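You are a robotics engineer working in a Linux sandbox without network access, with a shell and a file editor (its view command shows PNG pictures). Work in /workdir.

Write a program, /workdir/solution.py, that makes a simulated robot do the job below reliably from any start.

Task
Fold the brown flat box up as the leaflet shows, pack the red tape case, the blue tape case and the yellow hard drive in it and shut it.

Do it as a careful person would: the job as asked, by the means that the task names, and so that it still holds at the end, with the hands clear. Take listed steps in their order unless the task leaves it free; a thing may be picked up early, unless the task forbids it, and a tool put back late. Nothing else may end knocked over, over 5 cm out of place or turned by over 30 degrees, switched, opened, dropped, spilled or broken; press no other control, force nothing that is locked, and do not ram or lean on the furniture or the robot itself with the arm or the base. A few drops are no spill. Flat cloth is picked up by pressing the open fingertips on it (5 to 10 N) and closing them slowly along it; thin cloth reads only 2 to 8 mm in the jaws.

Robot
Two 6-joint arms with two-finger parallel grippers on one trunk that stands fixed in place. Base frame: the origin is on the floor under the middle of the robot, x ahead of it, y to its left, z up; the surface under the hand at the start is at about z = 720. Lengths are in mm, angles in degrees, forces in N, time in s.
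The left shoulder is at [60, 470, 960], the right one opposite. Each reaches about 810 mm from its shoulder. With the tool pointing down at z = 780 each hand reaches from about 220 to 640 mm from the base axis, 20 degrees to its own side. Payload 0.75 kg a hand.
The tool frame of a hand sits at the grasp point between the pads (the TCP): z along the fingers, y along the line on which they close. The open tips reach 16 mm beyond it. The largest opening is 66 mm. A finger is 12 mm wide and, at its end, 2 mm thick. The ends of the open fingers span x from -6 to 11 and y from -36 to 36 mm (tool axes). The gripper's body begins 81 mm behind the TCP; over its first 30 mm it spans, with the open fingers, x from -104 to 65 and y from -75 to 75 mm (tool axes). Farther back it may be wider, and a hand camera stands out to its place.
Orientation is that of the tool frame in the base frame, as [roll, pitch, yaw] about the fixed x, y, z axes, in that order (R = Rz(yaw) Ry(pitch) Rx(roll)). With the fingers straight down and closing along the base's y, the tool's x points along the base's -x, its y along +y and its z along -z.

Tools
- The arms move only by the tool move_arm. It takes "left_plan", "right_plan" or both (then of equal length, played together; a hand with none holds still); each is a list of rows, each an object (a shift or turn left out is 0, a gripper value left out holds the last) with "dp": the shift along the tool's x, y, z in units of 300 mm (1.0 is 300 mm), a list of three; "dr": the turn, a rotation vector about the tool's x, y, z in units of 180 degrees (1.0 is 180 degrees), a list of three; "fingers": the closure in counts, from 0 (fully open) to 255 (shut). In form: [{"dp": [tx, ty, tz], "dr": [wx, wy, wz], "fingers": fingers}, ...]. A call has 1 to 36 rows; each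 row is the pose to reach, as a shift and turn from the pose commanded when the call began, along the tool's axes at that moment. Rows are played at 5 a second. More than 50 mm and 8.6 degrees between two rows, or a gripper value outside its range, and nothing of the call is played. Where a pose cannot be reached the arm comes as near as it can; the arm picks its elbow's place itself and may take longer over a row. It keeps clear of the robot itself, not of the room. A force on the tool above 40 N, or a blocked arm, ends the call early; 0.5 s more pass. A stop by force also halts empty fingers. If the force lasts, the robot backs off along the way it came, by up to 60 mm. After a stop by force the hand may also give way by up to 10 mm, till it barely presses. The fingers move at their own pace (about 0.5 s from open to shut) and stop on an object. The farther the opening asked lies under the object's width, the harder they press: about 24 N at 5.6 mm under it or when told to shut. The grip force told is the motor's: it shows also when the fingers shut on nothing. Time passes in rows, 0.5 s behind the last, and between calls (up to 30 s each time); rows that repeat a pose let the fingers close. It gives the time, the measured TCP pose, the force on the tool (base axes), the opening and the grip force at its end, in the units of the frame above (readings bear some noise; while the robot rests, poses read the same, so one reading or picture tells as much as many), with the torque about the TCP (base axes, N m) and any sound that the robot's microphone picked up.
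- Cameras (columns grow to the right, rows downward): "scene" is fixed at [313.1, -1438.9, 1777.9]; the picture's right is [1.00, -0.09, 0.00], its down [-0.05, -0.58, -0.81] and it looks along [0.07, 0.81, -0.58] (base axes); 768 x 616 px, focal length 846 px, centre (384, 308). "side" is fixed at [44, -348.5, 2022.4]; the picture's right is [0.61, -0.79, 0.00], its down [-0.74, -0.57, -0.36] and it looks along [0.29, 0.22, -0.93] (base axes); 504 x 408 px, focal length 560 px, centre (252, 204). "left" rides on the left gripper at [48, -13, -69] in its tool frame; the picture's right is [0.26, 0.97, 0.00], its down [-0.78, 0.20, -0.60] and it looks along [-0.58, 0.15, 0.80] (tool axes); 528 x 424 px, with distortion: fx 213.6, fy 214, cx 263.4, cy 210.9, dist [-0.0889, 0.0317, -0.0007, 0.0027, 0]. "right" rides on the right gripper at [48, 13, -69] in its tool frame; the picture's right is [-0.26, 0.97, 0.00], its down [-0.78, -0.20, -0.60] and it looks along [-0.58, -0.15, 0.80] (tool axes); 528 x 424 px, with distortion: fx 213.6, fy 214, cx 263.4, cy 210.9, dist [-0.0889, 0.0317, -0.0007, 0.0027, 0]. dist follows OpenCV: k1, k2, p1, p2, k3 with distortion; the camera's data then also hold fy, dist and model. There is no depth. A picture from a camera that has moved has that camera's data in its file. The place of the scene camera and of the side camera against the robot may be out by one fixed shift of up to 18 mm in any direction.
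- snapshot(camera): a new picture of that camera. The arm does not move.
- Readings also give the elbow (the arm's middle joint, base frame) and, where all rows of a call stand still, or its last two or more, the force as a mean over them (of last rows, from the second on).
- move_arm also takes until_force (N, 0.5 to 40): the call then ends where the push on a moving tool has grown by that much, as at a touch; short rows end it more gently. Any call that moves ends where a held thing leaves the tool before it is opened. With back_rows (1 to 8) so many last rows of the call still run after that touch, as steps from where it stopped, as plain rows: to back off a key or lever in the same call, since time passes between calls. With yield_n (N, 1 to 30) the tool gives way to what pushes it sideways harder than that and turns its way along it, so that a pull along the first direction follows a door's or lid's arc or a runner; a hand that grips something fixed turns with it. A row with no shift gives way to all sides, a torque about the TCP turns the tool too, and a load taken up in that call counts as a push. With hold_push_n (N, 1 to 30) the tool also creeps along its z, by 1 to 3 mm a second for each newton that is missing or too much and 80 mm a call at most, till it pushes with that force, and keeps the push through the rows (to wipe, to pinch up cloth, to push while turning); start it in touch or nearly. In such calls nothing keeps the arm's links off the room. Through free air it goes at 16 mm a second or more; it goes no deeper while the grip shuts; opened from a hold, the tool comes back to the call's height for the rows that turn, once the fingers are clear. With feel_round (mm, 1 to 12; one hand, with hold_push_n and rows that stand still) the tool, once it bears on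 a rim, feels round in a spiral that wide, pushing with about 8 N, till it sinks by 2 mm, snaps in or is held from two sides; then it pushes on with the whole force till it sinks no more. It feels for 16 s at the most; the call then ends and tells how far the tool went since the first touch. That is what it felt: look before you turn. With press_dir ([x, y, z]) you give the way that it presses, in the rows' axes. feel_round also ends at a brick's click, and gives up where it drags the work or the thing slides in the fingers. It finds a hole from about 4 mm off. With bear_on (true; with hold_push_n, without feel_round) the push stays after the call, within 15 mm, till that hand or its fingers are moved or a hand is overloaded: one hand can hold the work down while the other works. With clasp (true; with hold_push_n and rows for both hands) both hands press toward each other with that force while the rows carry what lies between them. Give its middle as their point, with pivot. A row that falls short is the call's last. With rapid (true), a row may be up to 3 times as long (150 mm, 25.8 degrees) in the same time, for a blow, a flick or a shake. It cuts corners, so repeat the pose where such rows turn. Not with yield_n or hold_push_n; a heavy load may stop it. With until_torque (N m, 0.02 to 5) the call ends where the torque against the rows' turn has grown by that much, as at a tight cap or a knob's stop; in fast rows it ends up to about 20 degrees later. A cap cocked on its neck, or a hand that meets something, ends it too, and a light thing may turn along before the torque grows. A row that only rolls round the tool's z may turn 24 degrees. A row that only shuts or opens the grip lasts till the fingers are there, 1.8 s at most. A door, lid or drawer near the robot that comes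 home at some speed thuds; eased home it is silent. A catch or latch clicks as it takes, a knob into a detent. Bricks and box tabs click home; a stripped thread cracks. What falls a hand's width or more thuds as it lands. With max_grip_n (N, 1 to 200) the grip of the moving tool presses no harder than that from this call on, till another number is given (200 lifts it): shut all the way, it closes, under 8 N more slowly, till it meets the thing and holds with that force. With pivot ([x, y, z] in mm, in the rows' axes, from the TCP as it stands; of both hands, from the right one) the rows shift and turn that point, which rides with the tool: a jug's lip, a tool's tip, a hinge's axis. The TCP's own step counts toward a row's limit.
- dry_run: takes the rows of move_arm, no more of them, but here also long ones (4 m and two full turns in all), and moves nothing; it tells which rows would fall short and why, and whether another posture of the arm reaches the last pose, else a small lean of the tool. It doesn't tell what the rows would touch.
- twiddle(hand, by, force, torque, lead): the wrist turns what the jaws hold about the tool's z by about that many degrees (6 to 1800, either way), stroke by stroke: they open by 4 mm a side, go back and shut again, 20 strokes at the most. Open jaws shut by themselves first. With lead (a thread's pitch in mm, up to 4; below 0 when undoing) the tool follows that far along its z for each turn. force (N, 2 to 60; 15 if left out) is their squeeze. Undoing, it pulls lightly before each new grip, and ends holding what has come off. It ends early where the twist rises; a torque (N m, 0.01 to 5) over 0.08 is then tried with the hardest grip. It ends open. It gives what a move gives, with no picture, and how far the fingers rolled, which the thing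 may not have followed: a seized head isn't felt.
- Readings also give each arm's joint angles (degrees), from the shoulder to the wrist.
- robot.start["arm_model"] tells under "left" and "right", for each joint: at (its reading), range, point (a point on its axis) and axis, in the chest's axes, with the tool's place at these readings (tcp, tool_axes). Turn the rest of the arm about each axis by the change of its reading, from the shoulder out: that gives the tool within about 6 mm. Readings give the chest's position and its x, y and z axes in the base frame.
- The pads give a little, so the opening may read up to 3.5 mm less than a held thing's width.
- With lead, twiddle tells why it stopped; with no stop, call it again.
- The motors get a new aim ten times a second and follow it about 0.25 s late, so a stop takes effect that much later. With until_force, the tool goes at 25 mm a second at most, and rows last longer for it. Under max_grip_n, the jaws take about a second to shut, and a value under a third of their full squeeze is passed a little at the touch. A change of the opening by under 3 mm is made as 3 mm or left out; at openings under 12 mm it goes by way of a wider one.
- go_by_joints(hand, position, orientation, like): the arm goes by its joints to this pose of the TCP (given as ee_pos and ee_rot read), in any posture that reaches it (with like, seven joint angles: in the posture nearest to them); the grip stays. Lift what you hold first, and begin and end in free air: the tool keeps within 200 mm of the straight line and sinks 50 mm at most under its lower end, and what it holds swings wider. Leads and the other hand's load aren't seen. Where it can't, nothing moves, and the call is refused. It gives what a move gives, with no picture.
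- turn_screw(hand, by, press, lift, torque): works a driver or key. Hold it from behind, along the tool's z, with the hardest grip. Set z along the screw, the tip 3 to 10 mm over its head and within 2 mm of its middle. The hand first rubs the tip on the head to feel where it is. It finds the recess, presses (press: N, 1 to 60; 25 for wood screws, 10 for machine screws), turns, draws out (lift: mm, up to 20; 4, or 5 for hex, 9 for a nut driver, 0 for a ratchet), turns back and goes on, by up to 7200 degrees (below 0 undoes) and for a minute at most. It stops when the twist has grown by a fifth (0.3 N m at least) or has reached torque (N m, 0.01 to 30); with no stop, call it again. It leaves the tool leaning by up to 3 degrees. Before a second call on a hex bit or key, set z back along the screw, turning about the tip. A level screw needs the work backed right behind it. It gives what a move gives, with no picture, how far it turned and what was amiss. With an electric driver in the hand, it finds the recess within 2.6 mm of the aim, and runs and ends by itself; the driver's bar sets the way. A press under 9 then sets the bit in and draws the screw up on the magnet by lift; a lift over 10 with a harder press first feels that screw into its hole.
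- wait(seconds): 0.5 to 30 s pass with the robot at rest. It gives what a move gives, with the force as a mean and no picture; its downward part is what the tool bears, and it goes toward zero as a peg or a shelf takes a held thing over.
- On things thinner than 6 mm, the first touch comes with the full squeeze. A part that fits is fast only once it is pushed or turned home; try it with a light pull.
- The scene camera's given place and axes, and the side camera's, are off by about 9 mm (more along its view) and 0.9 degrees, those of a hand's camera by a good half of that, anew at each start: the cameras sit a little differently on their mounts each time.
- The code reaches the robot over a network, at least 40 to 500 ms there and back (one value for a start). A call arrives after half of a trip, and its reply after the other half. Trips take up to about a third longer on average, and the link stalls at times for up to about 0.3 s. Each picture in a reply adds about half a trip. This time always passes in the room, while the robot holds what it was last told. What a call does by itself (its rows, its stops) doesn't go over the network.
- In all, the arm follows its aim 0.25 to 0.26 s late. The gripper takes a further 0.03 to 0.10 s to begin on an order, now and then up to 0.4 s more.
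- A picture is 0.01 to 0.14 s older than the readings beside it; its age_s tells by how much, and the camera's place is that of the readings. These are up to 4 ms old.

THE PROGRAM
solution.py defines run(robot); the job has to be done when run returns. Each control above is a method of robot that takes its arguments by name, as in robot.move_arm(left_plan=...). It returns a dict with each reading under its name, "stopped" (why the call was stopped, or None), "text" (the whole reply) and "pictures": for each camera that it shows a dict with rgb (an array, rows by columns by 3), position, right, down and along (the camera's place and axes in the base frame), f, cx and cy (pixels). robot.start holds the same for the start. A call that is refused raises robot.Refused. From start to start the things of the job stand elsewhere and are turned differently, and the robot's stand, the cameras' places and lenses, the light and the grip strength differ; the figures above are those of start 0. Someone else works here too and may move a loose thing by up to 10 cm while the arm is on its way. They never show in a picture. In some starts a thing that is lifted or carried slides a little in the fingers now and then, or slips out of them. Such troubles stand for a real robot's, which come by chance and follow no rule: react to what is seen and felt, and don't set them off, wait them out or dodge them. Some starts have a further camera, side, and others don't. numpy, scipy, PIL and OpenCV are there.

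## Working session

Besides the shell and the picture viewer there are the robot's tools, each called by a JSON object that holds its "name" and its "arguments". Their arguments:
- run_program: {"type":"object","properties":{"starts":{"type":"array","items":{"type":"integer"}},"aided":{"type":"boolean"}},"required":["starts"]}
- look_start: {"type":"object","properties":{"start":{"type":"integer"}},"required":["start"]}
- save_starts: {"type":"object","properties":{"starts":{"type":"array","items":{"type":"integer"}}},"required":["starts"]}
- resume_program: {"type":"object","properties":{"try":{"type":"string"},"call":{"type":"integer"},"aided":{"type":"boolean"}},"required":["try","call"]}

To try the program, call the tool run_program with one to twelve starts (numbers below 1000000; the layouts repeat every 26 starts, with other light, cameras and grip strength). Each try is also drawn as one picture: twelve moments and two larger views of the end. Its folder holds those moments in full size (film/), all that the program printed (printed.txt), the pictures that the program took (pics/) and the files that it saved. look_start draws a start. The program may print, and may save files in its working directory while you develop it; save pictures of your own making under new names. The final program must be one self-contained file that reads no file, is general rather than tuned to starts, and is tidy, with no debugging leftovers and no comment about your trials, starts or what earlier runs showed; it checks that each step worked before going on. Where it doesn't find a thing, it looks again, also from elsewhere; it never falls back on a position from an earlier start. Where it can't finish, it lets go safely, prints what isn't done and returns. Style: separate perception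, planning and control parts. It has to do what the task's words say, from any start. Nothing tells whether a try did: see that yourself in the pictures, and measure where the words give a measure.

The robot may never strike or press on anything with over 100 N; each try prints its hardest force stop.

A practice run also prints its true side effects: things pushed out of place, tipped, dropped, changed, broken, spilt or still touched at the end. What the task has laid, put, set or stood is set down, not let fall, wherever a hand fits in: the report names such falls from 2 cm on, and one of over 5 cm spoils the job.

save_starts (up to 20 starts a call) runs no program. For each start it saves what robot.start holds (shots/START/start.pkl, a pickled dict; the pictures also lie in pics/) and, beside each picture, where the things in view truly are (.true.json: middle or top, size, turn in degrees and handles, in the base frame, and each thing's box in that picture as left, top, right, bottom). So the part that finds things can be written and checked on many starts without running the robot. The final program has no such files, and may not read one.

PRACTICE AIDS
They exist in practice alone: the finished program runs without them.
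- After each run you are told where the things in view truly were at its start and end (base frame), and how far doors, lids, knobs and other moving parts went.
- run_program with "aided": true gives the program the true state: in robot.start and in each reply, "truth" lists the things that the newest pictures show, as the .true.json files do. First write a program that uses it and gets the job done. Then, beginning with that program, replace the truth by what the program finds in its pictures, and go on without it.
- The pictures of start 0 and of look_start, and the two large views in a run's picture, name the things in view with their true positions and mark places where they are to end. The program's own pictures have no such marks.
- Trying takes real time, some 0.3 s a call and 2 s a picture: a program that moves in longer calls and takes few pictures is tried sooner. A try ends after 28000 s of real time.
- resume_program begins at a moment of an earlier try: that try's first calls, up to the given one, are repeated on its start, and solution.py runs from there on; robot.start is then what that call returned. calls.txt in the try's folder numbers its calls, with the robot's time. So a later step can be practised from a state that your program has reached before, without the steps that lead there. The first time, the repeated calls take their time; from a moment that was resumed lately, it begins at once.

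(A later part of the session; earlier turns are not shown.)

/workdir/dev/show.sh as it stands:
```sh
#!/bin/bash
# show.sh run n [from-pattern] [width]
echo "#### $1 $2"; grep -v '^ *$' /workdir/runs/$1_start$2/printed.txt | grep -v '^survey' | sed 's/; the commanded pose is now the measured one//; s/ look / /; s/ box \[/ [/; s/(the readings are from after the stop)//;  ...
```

{"name": "run_program", "arguments": {"starts": [0,2,9,13,19,22], "aided": true}}

```text
start 0: the program ran to its end; ended at 1805 s after 1013 calls; force stops 0; side effects: none; picture: runs/061_start0/film.png
truly, at the start (base frame, mm): brown flat box middle [446.0, -185.0, 721.0], turned 179.0 degrees; red tape case middle [406.0, 112.0, 740.0], turned 160.0 degrees; brown flat box inside top [446.0, -187.0, 723.0], turned 179.0 degrees; blue tape case middle [435.0, 192.0, 740.0], turned 160.0 degrees; yellow hard drive middle [465.0, 272.0, 740.0], turned 160.0 degrees; small work board middle [435.0, 192.0, 726.0], turned 160.0 degrees; brown flat box inner wall middle [447.0, -38.0, 721.0], turned to 0.0 degrees (shut 90.0, open 0.0); brown flat box wall top middle [447.0, -62.0, 721.0], turned to -0.0 degrees (shut 90.0, open 0.0); brown flat box right side middle [322.0, -184.0, 721.0], turned to 0.0 degrees (shut 90.0, open 0.0); brown flat box front wall middle [447.0, -87.0, 721.0], turned to -0.0 degrees (shut 90.0, open 0.0); brown flat box right front ear middle [324.0, -84.0, 721.0], turned to -0.0 degrees (shut 90.0, open 0.0); brown flat box right back ear middle [322.0, -282.0, 721.0], turned to 0.0 degrees (shut 90.0, open 0.0); brown flat box back wall middle [445.0, -284.0, 721.0], turned to -0.0 degrees (shut 90.0, open 0.0); brown flat box left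 front ear middle [570.0, -86.0, 721.0], turned to -0.0 degrees (shut 90.0, open 0.0); brown flat box right lid wing middle [330.0, -378.0, 721.0], turned to 0.0 degrees (shut 90.0, open 0.0); brown flat box left side middle [569.0, -187.0, 721.0], turned to 0.0 degrees (shut 90.0, open 0.0)
truly, at the end (base frame, mm): brown flat box middle [346.0, -71.0, 721.0], turned -165.0 degrees; red tape case middle [289.0, -88.0, 731.0], turned 105.0 degrees; brown flat box inside top [346.0, -72.0, 723.0], turned -165.0 degrees; blue tape case middle [401.0, -63.0, 731.0], turned 103.0 degrees; yellow hard drive middle [346.0, -75.0, 731.0], turned -75.0 degrees; brown flat box right back ear middle [291.0, -162.0, 743.0], turned to 89.3 degrees (shut 90.0, open 0.0); red synthesiser plug middle [491.0, -514.0, 727.0], turned -90.0 degrees; brown flat box back wall middle [366.0, -145.0, 743.0], turned to 87.2 degrees (shut 90.0, open 0.0); small work board middle [435.0, 192.0, 726.0], turned 160.0 degrees; red synthesiser plug middle [491.0, -556.0, 727.0], turned -90.0 degrees; blue synthesiser plug middle [491.0, -598.0, 727.0], turned -90.0 degrees; brown flat box right lid wing middle [255.0, -101.0, 745.0], turned to 95.7 degrees (shut 90.0, open 0.0); brown flat box right side middle [248.0, -98.0, 743.0], turned to 89.7 degrees (shut 90.0, open 0.0); brown flat box lid middle [347.0, -77.0, 761.0], turned to 95.4 degrees (shut 90.0, open 0.0); brown flat box left back ear middle [439.0, -121.0, 742.0], turned to 89.4 degrees (shut 90.0, open 0.0); blue synthesiser plug middle [491.0, -640.0, 727.0], turned -90.0 degrees
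truly, parts that move: brown flat box inner wall turns from 90 (shut) to 0 (open) degrees: 0 at the start, -1.8 to 108.6 on the way, 84.9 at the end; brown flat box wall top turns from 90 (shut) to 0 (open) degrees: -0 at the start, -0 to 125.7 on the way, 94.1 at the end; brown flat box right side turns from 90 (shut) to 0 (open) degrees: 0 at the start, 0 to 159.1 on the way, 89.7 at the end; brown flat box front wall turns from 90 (shut) to 0 (open) degrees: -0 at the start, -0.5 to 90.6 on the way, 89.3 at the end; brown flat box right front ear turns from 90 (shut) to 0 (open) degrees: -0 at the start, -73.6 to 128.8 on the way, 89.5 at the end; brown flat box right back ear turns from 90 (shut) to 0 (open) degrees: 0 at the start, -73.6 to 164.6 on the way, 89.3 at the end; brown flat box back wall turns from 90 (shut) to 0 (open) degrees: -0 at the start, -0.4 to 90.6 on the way, 87.2 at the end; brown flat box left front ear turns from 90 (shut) to 0 (open) degrees: -0 at the start, -71.5 to 128.1 on the way, 89.6 at the end

start 2: the program ran to its end; ended at 1711 s after 1104 calls; force stops 1, the hardest at 40 N; side effects: none; picture: runs/061_start2/film.png
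truly, at the start (base frame, mm): brown flat box middle [514.0, -208.0, 721.0], turned -172.0 degrees; red tape case middle [552.0, 232.0, 740.0], turned -40.0 degrees; brown flat box inside top [514.0, -210.0, 723.0], turned -172.0 degrees; blue tape case middle [498.0, 166.0, 740.0], turned -40.0 degrees; yellow hard drive middle [443.0, 101.0, 740.0], turned -40.0 degrees; brown flat box right front ear middle [379.0, -125.0, 721.0], turned to -0.0 degrees (shut 90.0, open 0.0); brown flat box right side middle [392.0, -224.0, 721.0], turned to 0.0 degrees (shut 90.0, open 0.0); brown flat box front wall middle [501.0, -111.0, 721.0], turned to -0.0 degrees (shut 90.0, open 0.0); brown flat box wall top middle [498.0, -86.0, 721.0], turned to -0.0 degrees (shut 90.0, open 0.0); brown flat box inner wall middle [495.0, -62.0, 721.0], turned to 0.0 degrees (shut 90.0, open 0.0); brown flat box right back ear middle [405.0, -321.0, 721.0], turned to 0.0 degrees (shut 90.0, open 0.0); small work board middle [498.0, 166.0, 726.0], turned -40.0 degrees; brown flat box back wall middle [527.0, -306.0, 721.0], turned to -0.0 degrees (shut 90.0, open 0.0); brown flat box right lid wing middle [427.0, -416.0, 721.0], turned to 0.0 degrees (shut 90.0, open 0.0); brown flat box left front ear middle [623.0, -93.0, 721.0], turned to -0.0 degrees (shut 90.0, open 0.0); brown flat box left side middle [636.0, -192.0, 721.0], turned to 0.0 degrees (shut 90.0, open 0.0)
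truly, at the end (base frame, mm): brown flat box middle [471.0, -333.0, 727.0], turned 117.0 degrees; red tape case middle [552.0, 232.0, 740.0], turned -40.0 degrees; brown flat box inside top [469.0, -334.0, 728.0], turned 117.0 degrees; blue tape case middle [498.0, 166.0, 740.0], turned -40.0 degrees; yellow hard drive middle [443.0, 101.0, 740.0], turned -40.0 degrees; brown flat box lid flap middle [239.0, -452.0, 803.0], turned to 10.1 degrees (shut 90.0, open 0.0); brown flat box lid middle [308.0, -417.0, 761.0], turned to 18.4 degrees (shut 90.0, open 0.0); brown flat box right lid wing middle [254.0, -317.0, 762.0], turned to 1.3 degrees (shut 90.0, open 0.0); brown flat box left lid wing middle [358.0, -519.0, 762.0], turned to 0.0 degrees (shut 90.0, open 0.0); brown flat box back wall middle [384.0, -378.0, 725.0], turned to 12.3 degrees (shut 90.0, open 0.0); brown flat box right back ear middle [333.0, -269.0, 741.0], turned to -40.6 degrees (shut 90.0, open 0.0); brown flat box right side middle [422.0, -242.0, 749.0], turned to 84.1 degrees (shut 90.0, open 0.0); brown flat box left back ear middle [440.0, -487.0, 722.0], turned to 3.4 degrees (shut 90.0, open 0.0); brown flat box left side middle [527.0, -443.0, 727.0], turned to 0.6 degrees (shut 90.0, open 0.0); brown flat box right front ear middle [497.0, -183.0, 753.0], turned to -41.8 degrees (shut 90.0, open 0.0); red synthesiser plug middle [541.0, -514.0, 727.0], turned -90.0 degrees
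truly, parts that move: brown flat box right front ear turns from 90 (shut) to 0 (open) degrees: -0 at the start, -74.3 to -0 on the way, -41.8 at the end; brown flat box right side turns from 90 (shut) to 0 (open) degrees: 0 at the start, 0 to 159.3 on the way, 84.1 at the end; brown flat box front wall turns from 90 (shut) to 0 (open) degrees: -0 at the start, -37 to 0.6 on the way, -11.8 at the end; brown flat box wall top turns from 90 (shut) to 0 (open) degrees: -0 at the start, -2.5 to 3.4 on the way, 1.9 at the end; brown flat box inner wall turns from 90 (shut) to 0 (open) degrees: 0 at the start, -0.6 to 5 on the way, 1.4 at the end; brown flat box right back ear turns from 90 (shut) to 0 (open) degrees: 0 at the start, -74.3 to 0.2 on the way, -40.6 at the end; brown flat box back wall turns from 90 (shut) to 0 (open) degrees: -0 at the start, -1.2 to 13.5 on the way, 12.3 at the end; brown flat box right lid wing turns from 90 (shut) to 0 (open) degrees: 0 at the start, 0 to 1.5 on the way, 1.3 at the end

start 9: the program ran to its end; ended at 1251 s after 894 calls; force stops 0; side effects: none; picture: runs/061_start9/film.png
truly, at the start (base frame, mm): brown flat box middle [410.0, -17.0, 721.0], turned -171.0 degrees; red tape case middle [304.0, 240.0, 740.0], turned 142.0 degrees; brown flat box inside top [411.0, -19.0, 723.0], turned -171.0 degrees; blue tape case middle [356.0, 306.0, 740.0], turned 142.0 degrees; yellow hard drive middle [409.0, 373.0, 740.0], turned 142.0 degrees; brown flat box right side middle [289.0, -36.0, 721.0], turned to 0.0 degrees (shut 90.0, open 0.0); brown flat box right front ear middle [274.0, 64.0, 721.0], turned to -0.0 degrees (shut 90.0, open 0.0); brown flat box right back ear middle [303.0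, -132.0, 721.0], turned to 0.0 degrees (shut 90.0, open 0.0); brown flat box front wall middle [396.0, 80.0, 721.0], turned to -0.0 degrees (shut 90.0, open 0.0); brown flat box back wall middle [425.0, -114.0, 721.0], turned to -0.0 degrees (shut 90.0, open 0.0); brown flat box wall top middle [392.0, 105.0, 721.0], turned to -0.0 degrees (shut 90.0, open 0.0); brown flat box inner wall middle [388.0, 129.0, 721.0], turned to 0.0 degrees (shut 90.0, open 0.0); brown flat box right lid wing middle [327.0, -226.0, 721.0], turned to 0.0 degrees (shut 90.0, open 0.0); brown flat box lid middle [439.0, -206.0, 721.0], turned to 0.0 degrees (shut 90.0, open 0.0); small work board middle [356.0, 306.0, 726.0], turned 142.0 degrees; brown flat box left side middle [532.0, 1.0, 721.0], turned to 0.0 degrees (shut 90.0, open 0.0)
truly, at the end (base frame, mm): brown flat box middle [385.0, -30.0, 721.0], turned -171.0 degrees; red tape case middle [333.0, -56.0, 731.0], turned -77.0 degrees; brown flat box inside top [385.0, -31.0, 723.0], turned -171.0 degrees; blue tape case middle [443.0, -24.0, 731.0], turned -83.0 degrees; yellow hard drive middle [388.0, -33.0, 731.0], turned -81.0 degrees; small work board middle [350.0, 318.0, 726.0], turned 136.0 degrees; red synthesiser plug middle [441.0, -406.0, 727.0], turned -90.0 degrees; red synthesiser plug middle [441.0, -364.0, 727.0], turned -90.0 degrees; blue synthesiser plug middle [441.0, -448.0, 727.0], turned -90.0 degrees; blue synthesiser plug middle [441.0, -490.0, 727.0], turned -90.0 degrees; yellow synthesiser plug middle [441.0, -532.0, 727.0], turned -90.0 degrees; yellow synthesiser plug middle [441.0, -574.0, 727.0], turned -90.0 degrees; green synthesiser plug middle [441.0, -616.0, 727.0], turned -90.0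 degrees; brown flat box right back ear middle [321.0, -115.0, 743.0], turned to 89.4 degrees (shut 90.0, open 0.0); red synthesiser lead middle [580.0, -385.0, 723.0]; blue synthesiser lead middle [580.0, -469.0, 723.0]
truly, parts that move: brown flat box right side turns from 90 (shut) to 0 (open) degrees: 0 at the start, 0 to 159.1 on the way, 90.1 at the end; brown flat box right front ear turns from 90 (shut) to 0 (open) degrees: -0 at the start, -73.6 to 127.6 on the way, 89.5 at the end; brown flat box right back ear turns from 90 (shut) to 0 (open) degrees: 0 at the start, -73.5 to 167.6 on the way, 89.4 at the end; brown flat box front wall turns from 90 (shut) to 0 (open) degrees: -0 at the start, -0.3 to 90.6 on the way, 89.4 at the end; brown flat box back wall turns from 90 (shut) to 0 (open) degrees: -0 at the start, -0.5 to 90.6 on the way, 87.2 at the end; brown flat box wall top turns from 90 (shut) to 0 (open) degrees: -0 at the start, -0.1 to 119.2 on the way, 82.4 at the end; brown flat box inner wall turns from 90 (shut) to 0 (open) degrees: 0 at the start, -1.3 to 107.4 on the way, 96.6 at the end; brown flat box right lid wing turns from 90 (shut) to 0 (open) degrees: 0 at the start, 0 to 160.5 on the way, 90.6 at the end

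start 13: the program ran to its end; ended at 647 s after 440 calls; force stops 1, the hardest at 42 N; side effects: none; picture: runs/061_start13/film.png
truly, at the start (base frame, mm): brown flat box middle [444.0, -167.0, 721.0], turned -172.0 degrees; red tape case middle [473.0, 172.0, 740.0], turned 100.0 degrees; brown flat box inside top [445.0, -169.0, 723.0], turned -172.0 degrees; blue tape case middle [557.0, 186.0, 740.0], turned 100.0 degrees; yellow hard drive middle [640.0, 201.0, 740.0], turned 100.0 degrees; brown flat box right front ear middle [308.0, -86.0, 721.0], turned to -0.0 degrees (shut 90.0, open 0.0); brown flat box right side middle [322.0, -185.0, 721.0], turned to 0.0 degrees (shut 90.0, open 0.0); brown flat box front wall middle [430.0, -70.0, 721.0], turned to -0.0 degrees (shut 90.0, open 0.0); brown flat box wall top middle [427.0, -45.0, 721.0], turned to -0.0 degrees (shut 90.0, open 0.0); brown flat box inner wall middle [423.0, -21.0, 721.0], turned to 0.0 degrees (shut 90.0, open 0.0); small work board middle [557.0, 186.0, 726.0], turned 100.0 degrees; brown flat box right back ear middle [337.0, -282.0, 721.0], turned to 0.0 degrees (shut 90.0, open 0.0); brown flat box back wall middle [458.0, -264.0, 721.0], turned to -0.0 degrees (shut 90.0, open 0.0); brown flat box left front ear middle [552.0, -50.0, 721.0], turned to -0.0 degrees (shut 90.0, open 0.0); brown flat box left side middle [566.0, -150.0, 721.0], turned to 0.0 degrees (shut 90.0, open 0.0); brown flat box right lid wing middle [360.0, -376.0, 721.0], turned to 0.0 degrees (shut 90.0, open 0.0)
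truly, at the end (base frame, mm): brown flat box middle [345.0, -182.0, 721.0], turned 142.0 degrees; red tape case middle [473.0, 172.0, 740.0], turned 100.0 degrees; brown flat box inside top [344.0, -183.0, 723.0], turned 142.0 degrees; blue tape case middle [557.0, 186.0, 740.0], turned 100.0 degrees; yellow hard drive middle [640.0, 201.0, 740.0], turned 100.0 degrees; brown flat box left lid wing middle [313.0, -404.0, 722.0], turned to 0.1 degrees (shut 90.0, open 0.0); brown flat box left back ear middle [359.0, -294.0, 746.0], turned to 74.9 degrees (shut 90.0, open 0.0); brown flat box lid middle [226.0, -332.0, 721.0], turned to -0.0 degrees (shut 90.0, open 0.0); brown flat box lid flap middle [171.0, -401.0, 722.0], turned to 0.0 degrees (shut 90.0, open 0.0); brown flat box back wall middle [284.0, -259.0, 722.0], turned to 0.0 degrees (shut 90.0, open 0.0); brown flat box left side middle [427.0, -246.0, 743.0], turned to 82.1 degrees (shut 90.0, open 0.0); brown flat box right back ear middle [232.0, -194.0, 746.0], turned to 74.8 degrees (shut 90.0, open 0.0); brown flat box right lid wing middle [136.0, -264.0, 722.0], turned to 0.1 degrees (shut 90.0, open 0.0); red synthesiser plug middle [491.0, -514.0, 727.0], turned -90.0 degrees; red synthesiser plug middle [491.0, -556.0, 727.0], turned -90.0 degrees; brown flat box left front ear middle [457.0, -167.0, 746.0], turned to 73.4 degrees (shut 90.0, open 0.0)
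truly, parts that move: brown flat box right front ear turns from 90 (shut) to 0 (open) degrees: -0 at the start, -74.8 to 127.4 on the way, 69.3 at the end; brown flat box right side turns from 90 (shut) to 0 (open) degrees: 0 at the start, 0 to 159.8 on the way, 82 at the end; brown flat box front wall turns from 90 (shut) to 0 (open) degrees: -0 at the start, -0.2 to 52 on the way, 13.3 at the end; brown flat box wall top turns from 90 (shut) to 0 (open) degrees: -0 at the start, -0.1 to 123.6 on the way, 72.4 at the end; brown flat box inner wall turns from 90 (shut) to 0 (open) degrees: 0 at the start, -1.3 to 14.3 on the way, 1 at the end; brown flat box right back ear turns from 90 (shut) to 0 (open) degrees: 0 at the start, -74.8 to 135.6 on the way, 74.8 at the end; brown flat box back wall turns from 90 (shut) to 0 (open) degrees: -0 at the start, -0.3 to 0.3 on the way, 0 at the end; brown flat box left front ear turns from 90 (shut) to 0 (open) degrees: -0 at the start, -74.4 to 132.3 on the way, 73.4 at the end

start 19: the program ran to its end; ended at 590 s after 434 calls; force stops 0; side effects: none; picture: runs/061_start19/film.png
truly, at the start (base frame, mm): brown flat box middle [489.0, -257.0, 721.0], turned -169.0 degrees; red tape case middle [595.0, 71.0, 740.0], turned -92.0 degrees; brown flat box inside top [489.0, -259.0, 723.0], turned -169.0 degrees; blue tape case middle [510.0, 73.0, 740.0], turned -92.0 degrees; yellow hard drive middle [425.0, 76.0, 740.0], turned -92.0 degrees; small work board middle [510.0, 73.0, 726.0], turned -92.0 degrees; brown flat box right front ear middle [349.0, -182.0, 721.0], turned to -0.0 degrees (shut 90.0, open 0.0); brown flat box right side middle [368.0, -281.0, 721.0], turned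 to 0.0 degrees (shut 90.0, open 0.0); brown flat box inner wall middle [461.0, -112.0, 721.0], turned to 0.0 degrees (shut 90.0, open 0.0); brown flat box front wall middle [470.0, -161.0, 721.0], turned to -0.0 degrees (shut 90.0, open 0.0); brown flat box right back ear middle [387.0, -376.0, 721.0], turned to 0.0 degrees (shut 90.0, open 0.0); brown flat box wall top middle [465.0, -136.0, 721.0], turned to -0.0 degrees (shut 90.0, open 0.0); brown flat box back wall middle [508.0, -353.0, 721.0], turned to -0.0 degrees (shut 90.0, open 0.0); brown flat box right lid wing middle [415.0, -469.0, 721.0], turned to 0.0 degrees (shut 90.0, open 0.0); brown flat box left front ear middle [590.0, -135.0, 721.0], turned to -0.0 degrees (shut 90.0, open 0.0); brown flat box left side middle [610.0, -233.0, 721.0], turned to 0.0 degrees (shut 90.0, open 0.0)
truly, at the end (base frame, mm): brown flat box middle [385.0, -213.0, 722.0], turned -175.0 degrees; red tape case middle [595.0, 71.0, 740.0], turned -92.0 degrees; brown flat box inside top [386.0, -215.0, 723.0], turned -175.0 degrees; blue tape case middle [510.0, 73.0, 740.0], turned -92.0 degrees; yellow hard drive middle [425.0, 76.0, 740.0], turned -92.0 degrees; brown flat box right back ear middle [313.0, -300.0, 744.0], turned to 72.3 degrees (shut 90.0, open 0.0); brown flat box right lid wing middle [289.0, -416.0, 722.0], turned to 0.1 degrees (shut 90.0, open 0.0); brown flat box lid middle [402.0, -404.0, 721.0], turned to 0.1 degrees (shut 90.0, open 0.0); brown flat box back wall middle [394.0, -311.0, 722.0], turned to -0.1 degrees (shut 90.0, open 0.0); brown flat box lid flap middle [409.0, -492.0, 722.0], turned to 0.0 degrees (shut 90.0, open 0.0); brown flat box right side middle [283.0, -222.0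, 743.0], turned to 87.7 degrees (shut 90.0, open 0.0); brown flat box left back ear middle [472.0, -286.0, 745.0], turned to 73.3 degrees (shut 90.0, open 0.0); brown flat box left lid wing middle [515.0, -397.0, 722.0], turned to 0.1 degrees (shut 90.0, open 0.0); brown flat box right front ear middle [302.0, -138.0, 744.0], turned to 71.2 degrees (shut 90.0, open 0.0); brown flat box left side middle [488.0, -204.0, 743.0], turned to 86.1 degrees (shut 90.0, open 0.0); red synthesiser plug middle [541.0, -564.0, 727.0], turned -90.0 degrees
truly, parts that move: brown flat box right front ear turns from 90 (shut) to 0 (open) degrees: -0 at the start, -75.5 to 128.2 on the way, 71.2 at the end; brown flat box right side turns from 90 (shut) to 0 (open) degrees: 0 at the start, 0 to 159.7 on the way, 87.7 at the end; brown flat box inner wall turns from 90 (shut) to 0 (open) degrees: 0 at the start, -1.2 to 14.4 on the way, 1.4 at the end; brown flat box front wall turns from 90 (shut) to 0 (open) degrees: -0 at the start, -0.5 to 0.5 on the way, 0 at the end; brown flat box right back ear turns from 90 (shut) to 0 (open) degrees: 0 at the start, -75.4 to 131.2 on the way, 72.3 at the end; brown flat box wall top turns from 90 (shut) to 0 (open) degrees: -0 at the start, -0.2 to 126.5 on the way, 70.4 at the end; brown flat box back wall turns from 90 (shut) to 0 (open) degrees: -0 at the start, -0.3 to 0.2 on the way, -0.1 at the end; brown flat box right lid wing turns from 90 (shut) to 0 (open) degrees: 0 at the start, 0 to 0.1 on the way, 0.1 at the end

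start 22: the program ran to its end; ended at 1202 s after 846 calls; force stops 0; side effects: none; picture: runs/061_start22/film.png
truly, at the start (base frame, mm): brown flat box middle [468.0, -128.0, 721.0], turned -173.0 degrees; red tape case middle [394.0, 308.0, 740.0], turned 24.0 degrees; brown flat box inside top [468.0, -130.0, 723.0], turned -173.0 degrees; blue tape case middle [428.0, 230.0, 740.0], turned 24.0 degrees; yellow hard drive middle [462.0, 152.0, 740.0], turned 24.0 degrees; brown flat box right side middle [345.0, -144.0, 721.0], turned to 0.0 degrees (shut 90.0, open 0.0); brown flat box right front ear middle [333.0, -44.0, 721.0], turned to -0.0 degrees (shut 90.0, open 0.0); small work board middle [428.0, 230.0, 726.0], turned 24.0 degrees; brown flat box right back ear middle [358.0, -240.0, 721.0], turned to 0.0 degrees (shut 90.0, open 0.0); brown flat box front wall middle [455.0, -31.0, 721.0], turned to -0.0 degrees (shut 90.0, open 0.0); brown flat box wall top middle [452.0, -6.0, 721.0], turned to -0.0 degrees (shut 90.0, open 0.0); brown flat box inner wall middle [449.0, 18.0, 721.0], turned to 0.0 degrees (shut 90.0, open 0.0); brown flat box back wall middle [480.0, -226.0, 721.0], turned to -0.0 degrees (shut 90.0, open 0.0); brown flat box right lid wing middle [380.0, -335.0, 721.0], turned to 0.0 degrees (shut 90.0, open 0.0); brown flat box lid middle [492.0, -318.0, 721.0], turned to 0.0 degrees (shut 90.0, open 0.0); brown flat box left side middle [590.0, -113.0, 721.0], turned to 0.0 degrees (shut 90.0, open 0.0)
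truly, at the end (base frame, mm): brown flat box middle [376.0, -96.0, 721.0], turned -169.0 degrees; brown flat box inside top [377.0, -97.0, 723.0], turned -169.0 degrees; brown flat box right back ear middle [314.0, -182.0, 743.0], turned to 89.3 degrees (shut 90.0, open 0.0); red synthesiser plug middle [491.0, -464.0, 727.0], turned -90.0 degrees; small work board middle [428.0, 230.0, 726.0], turned 24.0 degrees; red synthesiser plug middle [491.0, -506.0, 727.0], turned -90.0 degrees; brown flat box back wall middle [391.0, -172.0, 743.0], turned to 87.2 degrees (shut 90.0, open 0.0); blue synthesiser plug middle [491.0, -548.0, 727.0], turned -90.0 degrees; brown flat box right lid wing middle [282.0, -119.0, 745.0], turned to 89.6 degrees (shut 90.0, open 0.0); brown flat box right side middle [276.0, -115.0, 743.0], turned to 89.7 degrees (shut 90.0, open 0.0); blue synthesiser plug middle [491.0, -590.0, 727.0], turned -90.0 degrees; brown flat box lid middle [378.0, -103.0, 761.0], turned to 95.4 degrees (shut 90.0, open 0.0); yellow synthesiser plug middle [491.0, -632.0, 727.0], turned -90.0 degrees; yellow synthesiser plug middle [491.0, -674.0, 727.0], turned -90.0 degrees; red synthesiser lead middle [630.0, -485.0, 723.0]; brown flat box wall top middle [362.0, -23.0, 765.0], turned to 84.0 degrees (shut 90.0, open 0.0)
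truly, parts that move: brown flat box right side turns from 90 (shut) to 0 (open) degrees: 0 at the start, 0 to 159.1 on the way, 89.7 at the end; brown flat box right front ear turns from 90 (shut) to 0 (open) degrees: -0 at the start, -73.5 to 127.5 on the way, 89.5 at the end; brown flat box right back ear turns from 90 (shut) to 0 (open) degrees: 0 at the start, -73.5 to 167.7 on the way, 89.3 at the end; brown flat box front wall turns from 90 (shut) to 0 (open) degrees: -0 at the start, -0.7 to 90.6 on the way, 89.3 at the end; brown flat box wall top turns from 90 (shut) to 0 (open) degrees: -0 at the start, -0 to 121.4 on the way, 84 at the end; brown flat box inner wall turns from 90 (shut) to 0 (open) degrees: 0 at the start, -1.6 to 108.8 on the way, 95 at the end; brown flat box back wall turns from 90 (shut) to 0 (open) degrees: -0 at the start, -0.4 to 90.6 on the way, 87.2 at the end; brown flat box right lid wing turns from 90 (shut) to 0 (open) degrees: 0 at the start, 0 to 162 on the way, 89.6 at the end
```

```bash
cd /workdir; for s in 0 2 13 19; do dev/show.sh 061 $s . 130 | sed 's/ *$//; s/saved s[0-9] at call//; s/  */ /g' | tr '\n' '|' | cut -c1-4200; echo; done
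```

```text
#### 061 0|box err [-0.7 0.4 0. ] items [-0.9 -0.4 0.2 -0.4] [-1.6 -2.6 0.1 -0.6] [-1.2 -2.1 -0.1 -0.5]|== done round cpu 23 36 t 69.8|53 t112 *rs=19|66 t133 *rs=41|81 t166 *rs=91 rfe=-42 rbe=-44|97 t187|116 t221 *ls=20|132 t247 *ls=42|150 t284 *ls=89(94) lbe=-44(-39)|== done fold the sides up cpu 6 150 t 283.5|172 t318 *rbe=76 ls=98(94)|185 t342 *lbe=75|202 t393|221 t427 *rfe=73|240 t462 *lfe=70|== done turn the ears in cpu 30 241 t 467.1|258 t491|278 t526 *to=8|298 t563 *to=13(18) [ 355. -145. 177.]|315 t590 *to=26(31)|331 t614 *to=33(41)|346 t636 *to=35(44)|361 t658 *to=43(50)|378 t693 *to=66(72)|394 t721|414 t752 *fr=26 *to=62(57) rs=77|TEXT 422 stopped in row 21 (left hand): the held thing left the tool|437 t794 *fr=49 *to=113(108) rs=86(90) rfe=72(87) lfe=90 [ 380. -118. 154.]|457 t829 *fr=51 *to=111 rfe=72(87) [ 376. -164. 155.]|475 t863 rfe=89|TEXT 500 stopped in row 7 (left hand): the arm was blocked|lock the front wall: stopped in row 7 (left hand): the arm was blocked|509 t923 rfe=100(87) ls=94(90) [ 341. -120. 158.]|526 t955 rfe=101(87)|TEXT 541 stopped in row 21 (left hand): the held thing left the tool|TEXT 546 heard: click, click|553 t998 *fr=87 *to=182 [ 372. -120. 158.]|== done lock the front wall cpu 40 553 t 998.5|571 t1032|587 t1062 *rw=18|604 t1098 *rw=93|620 t1129 *lw=19|638 t1167 *lw=100(95)|655 t1199 *tu=4|671 t1230 *tu=5(0)|687 t1261 *tu=6(0)|706 t1296 *tu=23|719 t1318 *tu=51(58)|== done bend the lid's flaps cpu 10 719 t 1317.5|735 t1352|760 t1388 *rbe=91|783 t1418 *lbe=90 ERR[-3. -1. 0.]|== done square the back ears cpu 14 783 t 1417.8|799 t1442 *ba=28 *li=-1 lw=102(89)|== done raise the back wall cpu 4 800 t 1451.0|816 t1474 lw=102(89)|821 item blu [-186 -221 12 -36]|841 item blu [-49 4 3 -89]|858 t1538 lw=102(89)|863 item red [-105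 -163 12 -35]|884 item red [51 3 3 90]|901 item blu [-56 6 3 90]|905 item red [60 2 3 88]|910 item yel [-205 -302 12 -35]|932 item yel [ 1 5 3 89]|937 item red [65 3 3 90]|942 item red [66 5 3 90]|945 item red [ 66 5 3 -90]|955 item red [ 59 3 3 -90]|959 item blu [-63 9 3 88]|963 item blu [-63 8 3 88]|973 item blu [-56 9 3 87]|== done pack the box cpu 12 973 t 1695.4|turn 157.45409857258716|short -8.468250304097653|TEXT 996 stopped in row 4 (left hand): the held thing left the tool|1008 t1786 *ba=87 *li=95 *tu=53(84) rbe=82(89) lw=102(89) DOUBT|1012 t1794 *ba=87 *li=95 *tu=30(84) lw=102(89)|== done shut the box cpu 12 1012 t 1794.0|FINISHED [346, -71] -165.0 fr=89 to=94 in=85 ba=87 li=95 tu=84 rs=90 rfe=90 rbe=89 rw=96 ls=91 lfe=90 lbe=89 lw=89|

#### 061 2|box err [-3.2 -1. -0.5] items [-1.2 -6.4 -0. -0.1] [-2.5 -4. -0. -0.2] [-0.8 -2.4 -0.3 -0.3]|== done round cpu 23 36 t 63.8|54 t104 *rs=18|68 t125 *rs=37|83 t144|TEXT 94 stopped in row 2 (right hand): FORCE 40 N|fold the right side up: stopped in row 2 (right hand): FORCE 40 N|100 t176 rfe=-25(-41) rbe=-25(-42) ERR[-64. -67. 0.] DOUBT|104 t180 rfe=-25(-41) rbe=-25(-42) ERR[ 16. -54. 0.] DOUBT|108 t189 fr=0(-37) ba=0(14) li=0(20) rfe=-25(-41) rbe=-25(-42) ERR[ 85. -23. 12.] DOUBT|112 t198 fr=0(-32) li=0(17) rfe=-25(-41) rbe=-25(-41) ERR[-43. 117. 75.] DOUBT|the pictures leave doubt about the box|116 check False ERR[-43. 117. 75.] moved 0|120 t210 fr=0(-32) li=0(17) rfe=-25(-41) rbe=-25(-41) ERR[-44. 116. 75.] DOUBT|124 t214 fr=0(-32) li=0(17) rfe=-25(-41) rbe=-25(-41) ERR[-44. 116. 75.] DOUBT|128 t219 fr=0(-32) li=0(17) rfe=-25(-41) rbe=-25(-41) ERR[-44. 116. 75.] DOUBT|132 t225 fr=0(-32) li=0(17) rfe=-25(-41) rbe=-25(-41) ERR[-44. 116. 75.] DOUBT|the pictures leave doubt about the box|136 check False ERR[-44. 116. 75.]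 moved 0|140 t237 fr=0(-32) li=0(17) rfe=-25(-41) rbe=-25(-41) ERR[-44. 116. 75.] DOUBT|144 t241 fr=0(-32) li=0(17) rfe=-25(-41) rbe=-25(-41) ERR[-43. 117. 75.] DOUBT|148 t247 fr=0(-32) li=0(17) rfe=-25(-41) rbe=-25(-41) ERR[-44. 116. 75.] DOUBT|152 t253 fr=0(-32) li=0(17) rfe=-25(-41) rbe=-25(-41) ERR[-44. 116. 75.] DOUBT|the pictures leave doubt about the box|156 check False ERR[-44. 116. 75.] moved 0|160 t266 fr=0(-32) li=0(17) rfe=-25(-41) rbe=-25(-41) ERR[-44. 116. 75.] DOUBT|164 t270 fr=0(-32) li=0(17) rfe=-25(-41) rbe=-25(-41) ERR[-43. 117. 75.] DOUBT|168 t276 fr=0(-32) li=0(17) rfe=-25(-41) rbe=-25(-41) ERR[-44. 116. 75.] DOUBT|172 t282 fr=0(-32) li=0(17) rfe=-25(-41) rbe=-25(-41) ERR[-44. 116. 75.] DOUBT|the pictures leave doubt about the box|176 check False ERR[-44. 116. 75.] moved 0|the left side: the finger missed the edge|188 t311 fr=0(-20) li=0(18) rfe=-25(-41) rbe=-25(-41) *ls=0 ERR[-22. 125. 73.] DOUBT|193 t319 fr=0(-20) li=0(18) rfe=-25(-41) rbe=-25(-41) *ls=0 ERR[-22. 126. 73.] DOUBT|197 t324 fr=0(-20) li=0(18) rfe=-25(-41) rbe=-25(-41) *ls=0 ERR[-22. 126. 73.] DOUBT|201 t331 fr=0(-20) li=0(18) rfe=-25(-41) rbe=-25(-41) *ls=0 ERR[-22. 125. 73.] DOUBT|the pictures leave doubt about the box|205 check False ERR[-21. 126. 73.] moved 0|209 t344 fr=0(-20) li=0(18) rfe=-25(-41) rbe=-25(-41) ERR[-22. 125. 73.] DOUBT|213 t348 fr=0(-20) li=0(18) rfe=-25(-41) rbe=-25(-41) ERR[-22. 125. 73.] DOUBT|217 t354 fr=0(-20) li=0(18) rfe=-25(-41) rbe=-25(-41) ERR[-22. 125. 73.] DOUBT|221 t360 fr=0(-20) li=0(18) rfe=-25(-41) rbe=-25(-41) ERR[-22. 125. 73.] DOUBT|the pictures leave doubt about the box|225 check False ERR[-22. 126. 73.] moved 0|229 t372 fr=0(-20) li=0(18) rfe=-25(-41) rbe=-25(-41) ERR[-22. 125. 73.] DOUBT|233 t377 fr=0(-20) li=0(18) rfe=-25(-41) rbe=-25(-41) ERR[-21.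 126. 73.] DOUBT|237 t382 fr=0(-20) li=0(18) rfe=-25(-41) rbe=-25(-41) ERR[-22. 125. 73.] DOUBT|241 t389 fr=0(-20) li=0(18) rfe=-25(-41) rbe=-25(-41) ERR[-22. 125. 73.] DOUBT|the pictures leave doubt about the box|245 check False ERR[-22. 126. 73.] moved 0|249 t401 fr=0(-20) li=0(18) rfe=-25(-41) rbe=-25(-41) ERR[-22. 125. 73.] DOUBT|253 t406 fr=0(-20) li=0(18) rfe=-25(-41) rbe=-25(-41) ERR[-21. 126. 73.] DOUBT|257 t411 fr=0(-20) li=0(18) rfe=-25(-41) rbe=-25(-41) ERR[-22. 125. 73.] DOUBT|261 t418 fr=0(-20) li=0(18) rfe=-25(-41) rbe=-25(-41) ERR[-22. 125. 73.] DOUBT|the pictures leave doubt about the box|265 check False ERR[-22. 126. 73.] moved 0|280 t453 ba=0(12) li=0(18) rfe=-25(-42) rbe=-25(-41) *ls=21(1) ERR[-18. 127. 73.] DOUBT|284 t460 ba=0(12) li=0(18) rfe=-25(-42) rbe=-25(-41) *ls=21(1) ERR[-18. 127. 73.] DOUBT|288 t467 ba=0(12) li=0(18) rfe=-25(-42) rbe=-25(-41) *ls=21(1) ERR[-18. 127. 73.] DOUBT|292 t475 ba=0(12) li=0(18) rfe=-25(-42) rbe=-25(-41) *ls=21(1) ERR[-18. 127. 73.] DOUBT|the pictures leave doubt about the box|296 check False ERR[-17. 127. 73.] moved 0|300 t489 ba=0(12) li=0(18) rfe=-25(-42) rbe=-25(-41) ls=21(1) ERR[-18. 127. 73.] DOUBT|304 t493 ba=0(12) li=0(18) rfe=-25(-42) rbe=-25(-41) ls=21(1) ERR[-18. 127. 73.] DOUBT|308 t499 ba=0(12) li=0(18) rfe=-25(-42) rbe=-25(-41) ls=21(1) ERR[-18. 127. 73.] DOU

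#### 061 13|box err [-2.2 3.2 0.5] items [-6. 1.8 0. 0.5] [-6.1 2.5 0. 0.3] [-6. 2.5 -0. 0.6]|== done round cpu 24 36 t 59.1|TEXT 48 stopped in row 2 (right hand): FORCE 42 N|fold the right side up: stopped in row 2 (right hand): FORCE 42 N|53 t94|70 t114 *rs=42|85 t142 *rs=91 rfe=-42 rbe=-37(-42)|101 t158|119 t184 *ls=18|135 t204 *ls=38|151 t232 *ls=98 lfe=-37(-41) lbe=-41|== done fold the sides up cpu 6 151 t 232.3|172 t259 *rbe=74|183 t276 ls=91(86) *lbe=74|203 t306 *rfe=71|222 t345|243 t375 *lfe=66(74)|== done turn the ears in cpu 24 244 t 378.2|264 t407 *to=10|281 t428 *to=21 [ 385. -213. 173.]|296 t445 *to=31|311 t462 *to=37(44)|327 t480 *to=42(48)|345 t509 *to=68(74)|361 t532|381 t556 *fr=24 *to=64(59) ls=94(82)|TEXT 400 stopped in row 7 (left hand): the held thing left the tool|404 t590 *fr=55(33) *to=64(74)|422 t616 *fr=-5(13) *to=172(73) ls=83 DOUBT [ 343. -180. 142.]|429 t626 *fr=4(13) *to=183(73)|lift the front wall: no hand can get at the work|433 t634 to=186(73)|lift the front wall: no hand can get at the work|436 t634 to=187(73)|lift the front wall: no hand can get at the work|439 t634 to=185(73)|STOPPED in lock the front wall : could not lift the front wall|saved stop at call 439 t 634.0|

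#### 061 19|box err [-5.8 -0.5 -0.3] items [-5.4 -1.4 0.1 0. ] [-5.2 -0.8 0.1 0.1] [-4.6 -1. -0.1 0.2]|== done round cpu 23 36 t 56.6|54 t93 *rs=18|68 t110 *rs=40|84 t125|100 t152 *rs=91 rfe=-44 rbe=-40|116 t167|135 t194 *ls=9|152 t218 *ls=25|166 t233 *ls=45|182 t262 *ls=91 lfe=-45 lbe=-41|== done fold the sides up cpu 8 182 t 261.6|203 t288 *rbe=70|215 t306 *lbe=75|232 t334|251 t359 *rfe=71 ls=89(84)|269 t385|292 t412 *lfe=72 DOUBT|299 t420 *lfe=72|== done turn the ears in cpu 21 299 t 419.5|320 t447 *to=7 [ 382. -207. -175.]|341 t475 *to=14|358 t496 *to=25(29)|374 t514 *to=34|390 t531 *to=40(46)|405 t547 *to=44(49)|423 t575 *to=64(72)|lift the front wall: no hand can get at the work|427 t580|lift the front wall: no hand can get at the work|430 t580|lift the front wall: no hand can get at the work|433 t580|STOPPED in lock the front wall : could not lift the front wall|saved stop at call 433 t 579.5|
```

```bash
cd /workdir; sed -n 38,50p runs/061_start13/calls.txt | cut -c1-200; echo; sed -n 86,98p runs/061_start2/calls.txt | cut -c1-200; for s in 9 22; do dev/show.sh 061 $s . 130 | sed 's/ *$//; s/saved s[0-9] at call//; s/  */ /g; s/^[0-9]* t[0-9]* //' | tr '\n' '|' | cut -c1-2600; echo; done
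```

```text
38 73.6 s snapshot
39 73.8 s snapshot
40 74.0 s snapshot
41 75.4 s move_arm
42 76.9 s move_arm
43 77.7 s move_arm
44 79.1 s move_arm
45 85.3 s move_arm
46 86.9 s move_arm
47 89.9 s move_arm
48 90.7 s move_arm
49 92.8 s move_arm
50 94.1 s go_by_joints

86 148.0 s snapshot
87 148.5 s snapshot
88 150.3 s move_arm
89 151.3 s move_arm
90 152.9 s move_arm
91 157.5 s move_arm
92 160.3 s move_arm
93 169.1 s wait
94 170.1 s move_arm
95 173.0 s move_arm
96 174.8 s go_by_joints
97 176.0 s move_arm
98 176.3 s snapshot
#### 061 9|box err [-4.2 0.8 -0.1] items [-2.6 -0.2 -0. -0.4] [-1.8 -2.3 -0.2 -0.3] [-4.8 1.1 -0. -0.6]|== done round cpu 22 40 t 68.5|*rs=13 [ 411. -20. -174.]|*rs=31|96 t139|113 t155|*rs=91 rfe=-43 rbe=-45|146 t202|*ls=18 [ 361. -13. -166.]|*ls=35|*ls=92 lfe=-46|== done fold the sides up cpu 8 200 t 285.3|TEXT 214 stopped in row 26 (right hand): the held thing left the tool|*rbe=66 [ 363. -2. -169.]|*lbe=35 [ 325. -5. -166.]|ls=87 *lbe=58 [ 321. 6. -163.]|*lbe=68|270 t409|*rfe=70 DOUBT|*rfe=70|*lfe=74|== done turn the ears in cpu 35 316 t 475.1|*to=11|*to=21|*to=27(33)|384 t564|TEXT 395 stopped in row 12 (left hand): the held thing left the tool|*to=36(42)|*to=43(48)|*to=65(71)|*fr=24 *to=64(60) rs=77|TEXT 469 stopped in row 21 (left hand): the held thing left the tool|*fr=87 *to=178 rs=87 rfe=72(90) ls=88 lfe=98(90)|TEXT 494 heard: click, click|*fr=89 *to=179 rs=106(90) rfe=72(90) [354. -22. 156.]|== done lock the front wall cpu 15 498 t 722.8|517 t748|*rw=19|*rw=92|*lw=18|*lw=91|*tu=20|*tu=47(53)|== done bend the lid's flaps cpu 7 618 t 907.5|*rbe=83|*rbe=86|*lbe=88|== done square the back ears cpu 5 670 t 969.5|*ba=31 *li=-0|== done raise the back wall cpu 5 693 t 1008.2|698 item blu [ -18 -345 12 -51]|716 item blu [-53 6 3 89]|720 item red [ 49 -292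 12 -51]|724 item red [ 49 -292 12 -52]|727 item red [ 39 -279 12 -52] ERR[-11. 13. 0. -1.]|731 item red [ 49 -292 12 -52]|735 item red [ 39 -279 12 -52] ERR[-11. 13. 0. -1.]|pack the red tape case: things do not stay where they are seen|742 t1056|747 item red [ 48 -293 12 -52]|751 item red [ 49 -293 12 -52]|770 item red [48 12 3 90]|789 item blu [-59 6 3 88]|793 item red [ 58 15 3 -87]|797 item yel [ -84 -397 12 -52]|801 item yel [ -83 -397 12 -52]|822 item yel [ -3 4 3 -90]|826 item red [ 59 15 3 -86]|831 item red [ 59 15 3 -86]|841 item red [ 54 18 3 -86]|845 item blu [-65 7 3 87]|849 item blu [-64 7 3 87]|860 item blu [-58 4 3 88]|== done pack the box cpu 10 860 t 1169.0|turn 157.49422936234697|short -6.773072857748048|*ba=87 *li=95 *tu=24(84)|== done shut the box cpu 4 893 t 1245.6|FINISHED [385, -30] -171.0 fr=89 to=82 in=97 ba=87 li=95 tu=84 rs=90 rfe=90 rbe=89 rw=91 ls=90 lfe=90 lbe=89 lw=92|

#### 061 22|box err [-5.2 0.4 0. ] items [-4.1 -1.1 -0. -0.8] [-4.2 -3.1 0.1 -0.4] [-4.4 -0.9 -0.3 -0.3]|== done round cpu 23 36 t 56.7|*rs=18|*rs=38|[ 406. -154. -169.]|*rs=91 rfe=-43 rbe=-28(-41)|rbe=-45(-41) *ls=18|*ls=37|*ls=92(87) lfe=-8 lbe=-11|== done fold the sides up cpu 6 148 t 225.7|*rbe=75|*lbe=73|197 t307|*rfe=71|*lfe=68 DOUBT|ls=73 *lfe=69|== done turn the ears in cpu 27 242 t 368.7|*to=7|*to=16|*to=26(31)|*to=35(40) rbe=72(76)|*to=42(47)|*to=67(72) ls=84(77)|361 t539|*fr=29 *to=59 rs=76 ls=88(76)|TEXT 389 stopped in row 22 (left hand): the held thing left the tool|*fr=49 *to=113 rs=84(90) rfe=71(87) lfe=69(84)|*fr=31 *to=109 rfe=82 [ 371. -152. -175.]|440 t650|*fr=90 *to=178 lfe=81(90)|TEXT 481 heard: click, click|*fr=89 *to=179|== done lock the front wall cpu 43 484 t 718.7|502 t742|*rw=18|*rw=92|*lw=18|*lw=102(97)|*tu=21|*tu=55|== done bend the lid's flaps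 cpu 7 597 t 891.2|*rbe=84|*rbe=90|*lbe=85|== done square the back ears cpu 4 650 t 943.8|*ba=34 *li=-3|== done raise the back wall cpu 4 674 t 978.1|680 item blu [-115 -307 12 12]|702 item blu [-48 2 6 -89]|706 item red [ -86 -391 12 14]|727 item red [49 4 3 90]|746 item blu [-59 3 3 -89]|750 item red [53 4 3 90]|755 item yel [-132 -225 12 13]|779 item yel [ -5 8 3 -90]|784 item red [57 3 3 90]|788 item blu [-68 6 3 88]|793 item blu [-68 6 3 88]|803 item blu [-57 8 3 89]|== done pack the box cpu 6 803 t 1106.0|turn 156.85812269785976|short -6.520640343965362|*ba=87 *li=92 *tu=67(84) DOUBT|*ba=87 *li=90(95) *tu=69(84) lbe=78(89)|== done shut the box cpu 13 845 t 1191.6|FINISHED [376, -96] -169.0 fr=89 to=84 in=95 ba=87 li=95 tu=84 rs=90 rfe=90 rbe=89 rw=90 ls=90 lfe=90 lbe=89 lw=96|
```

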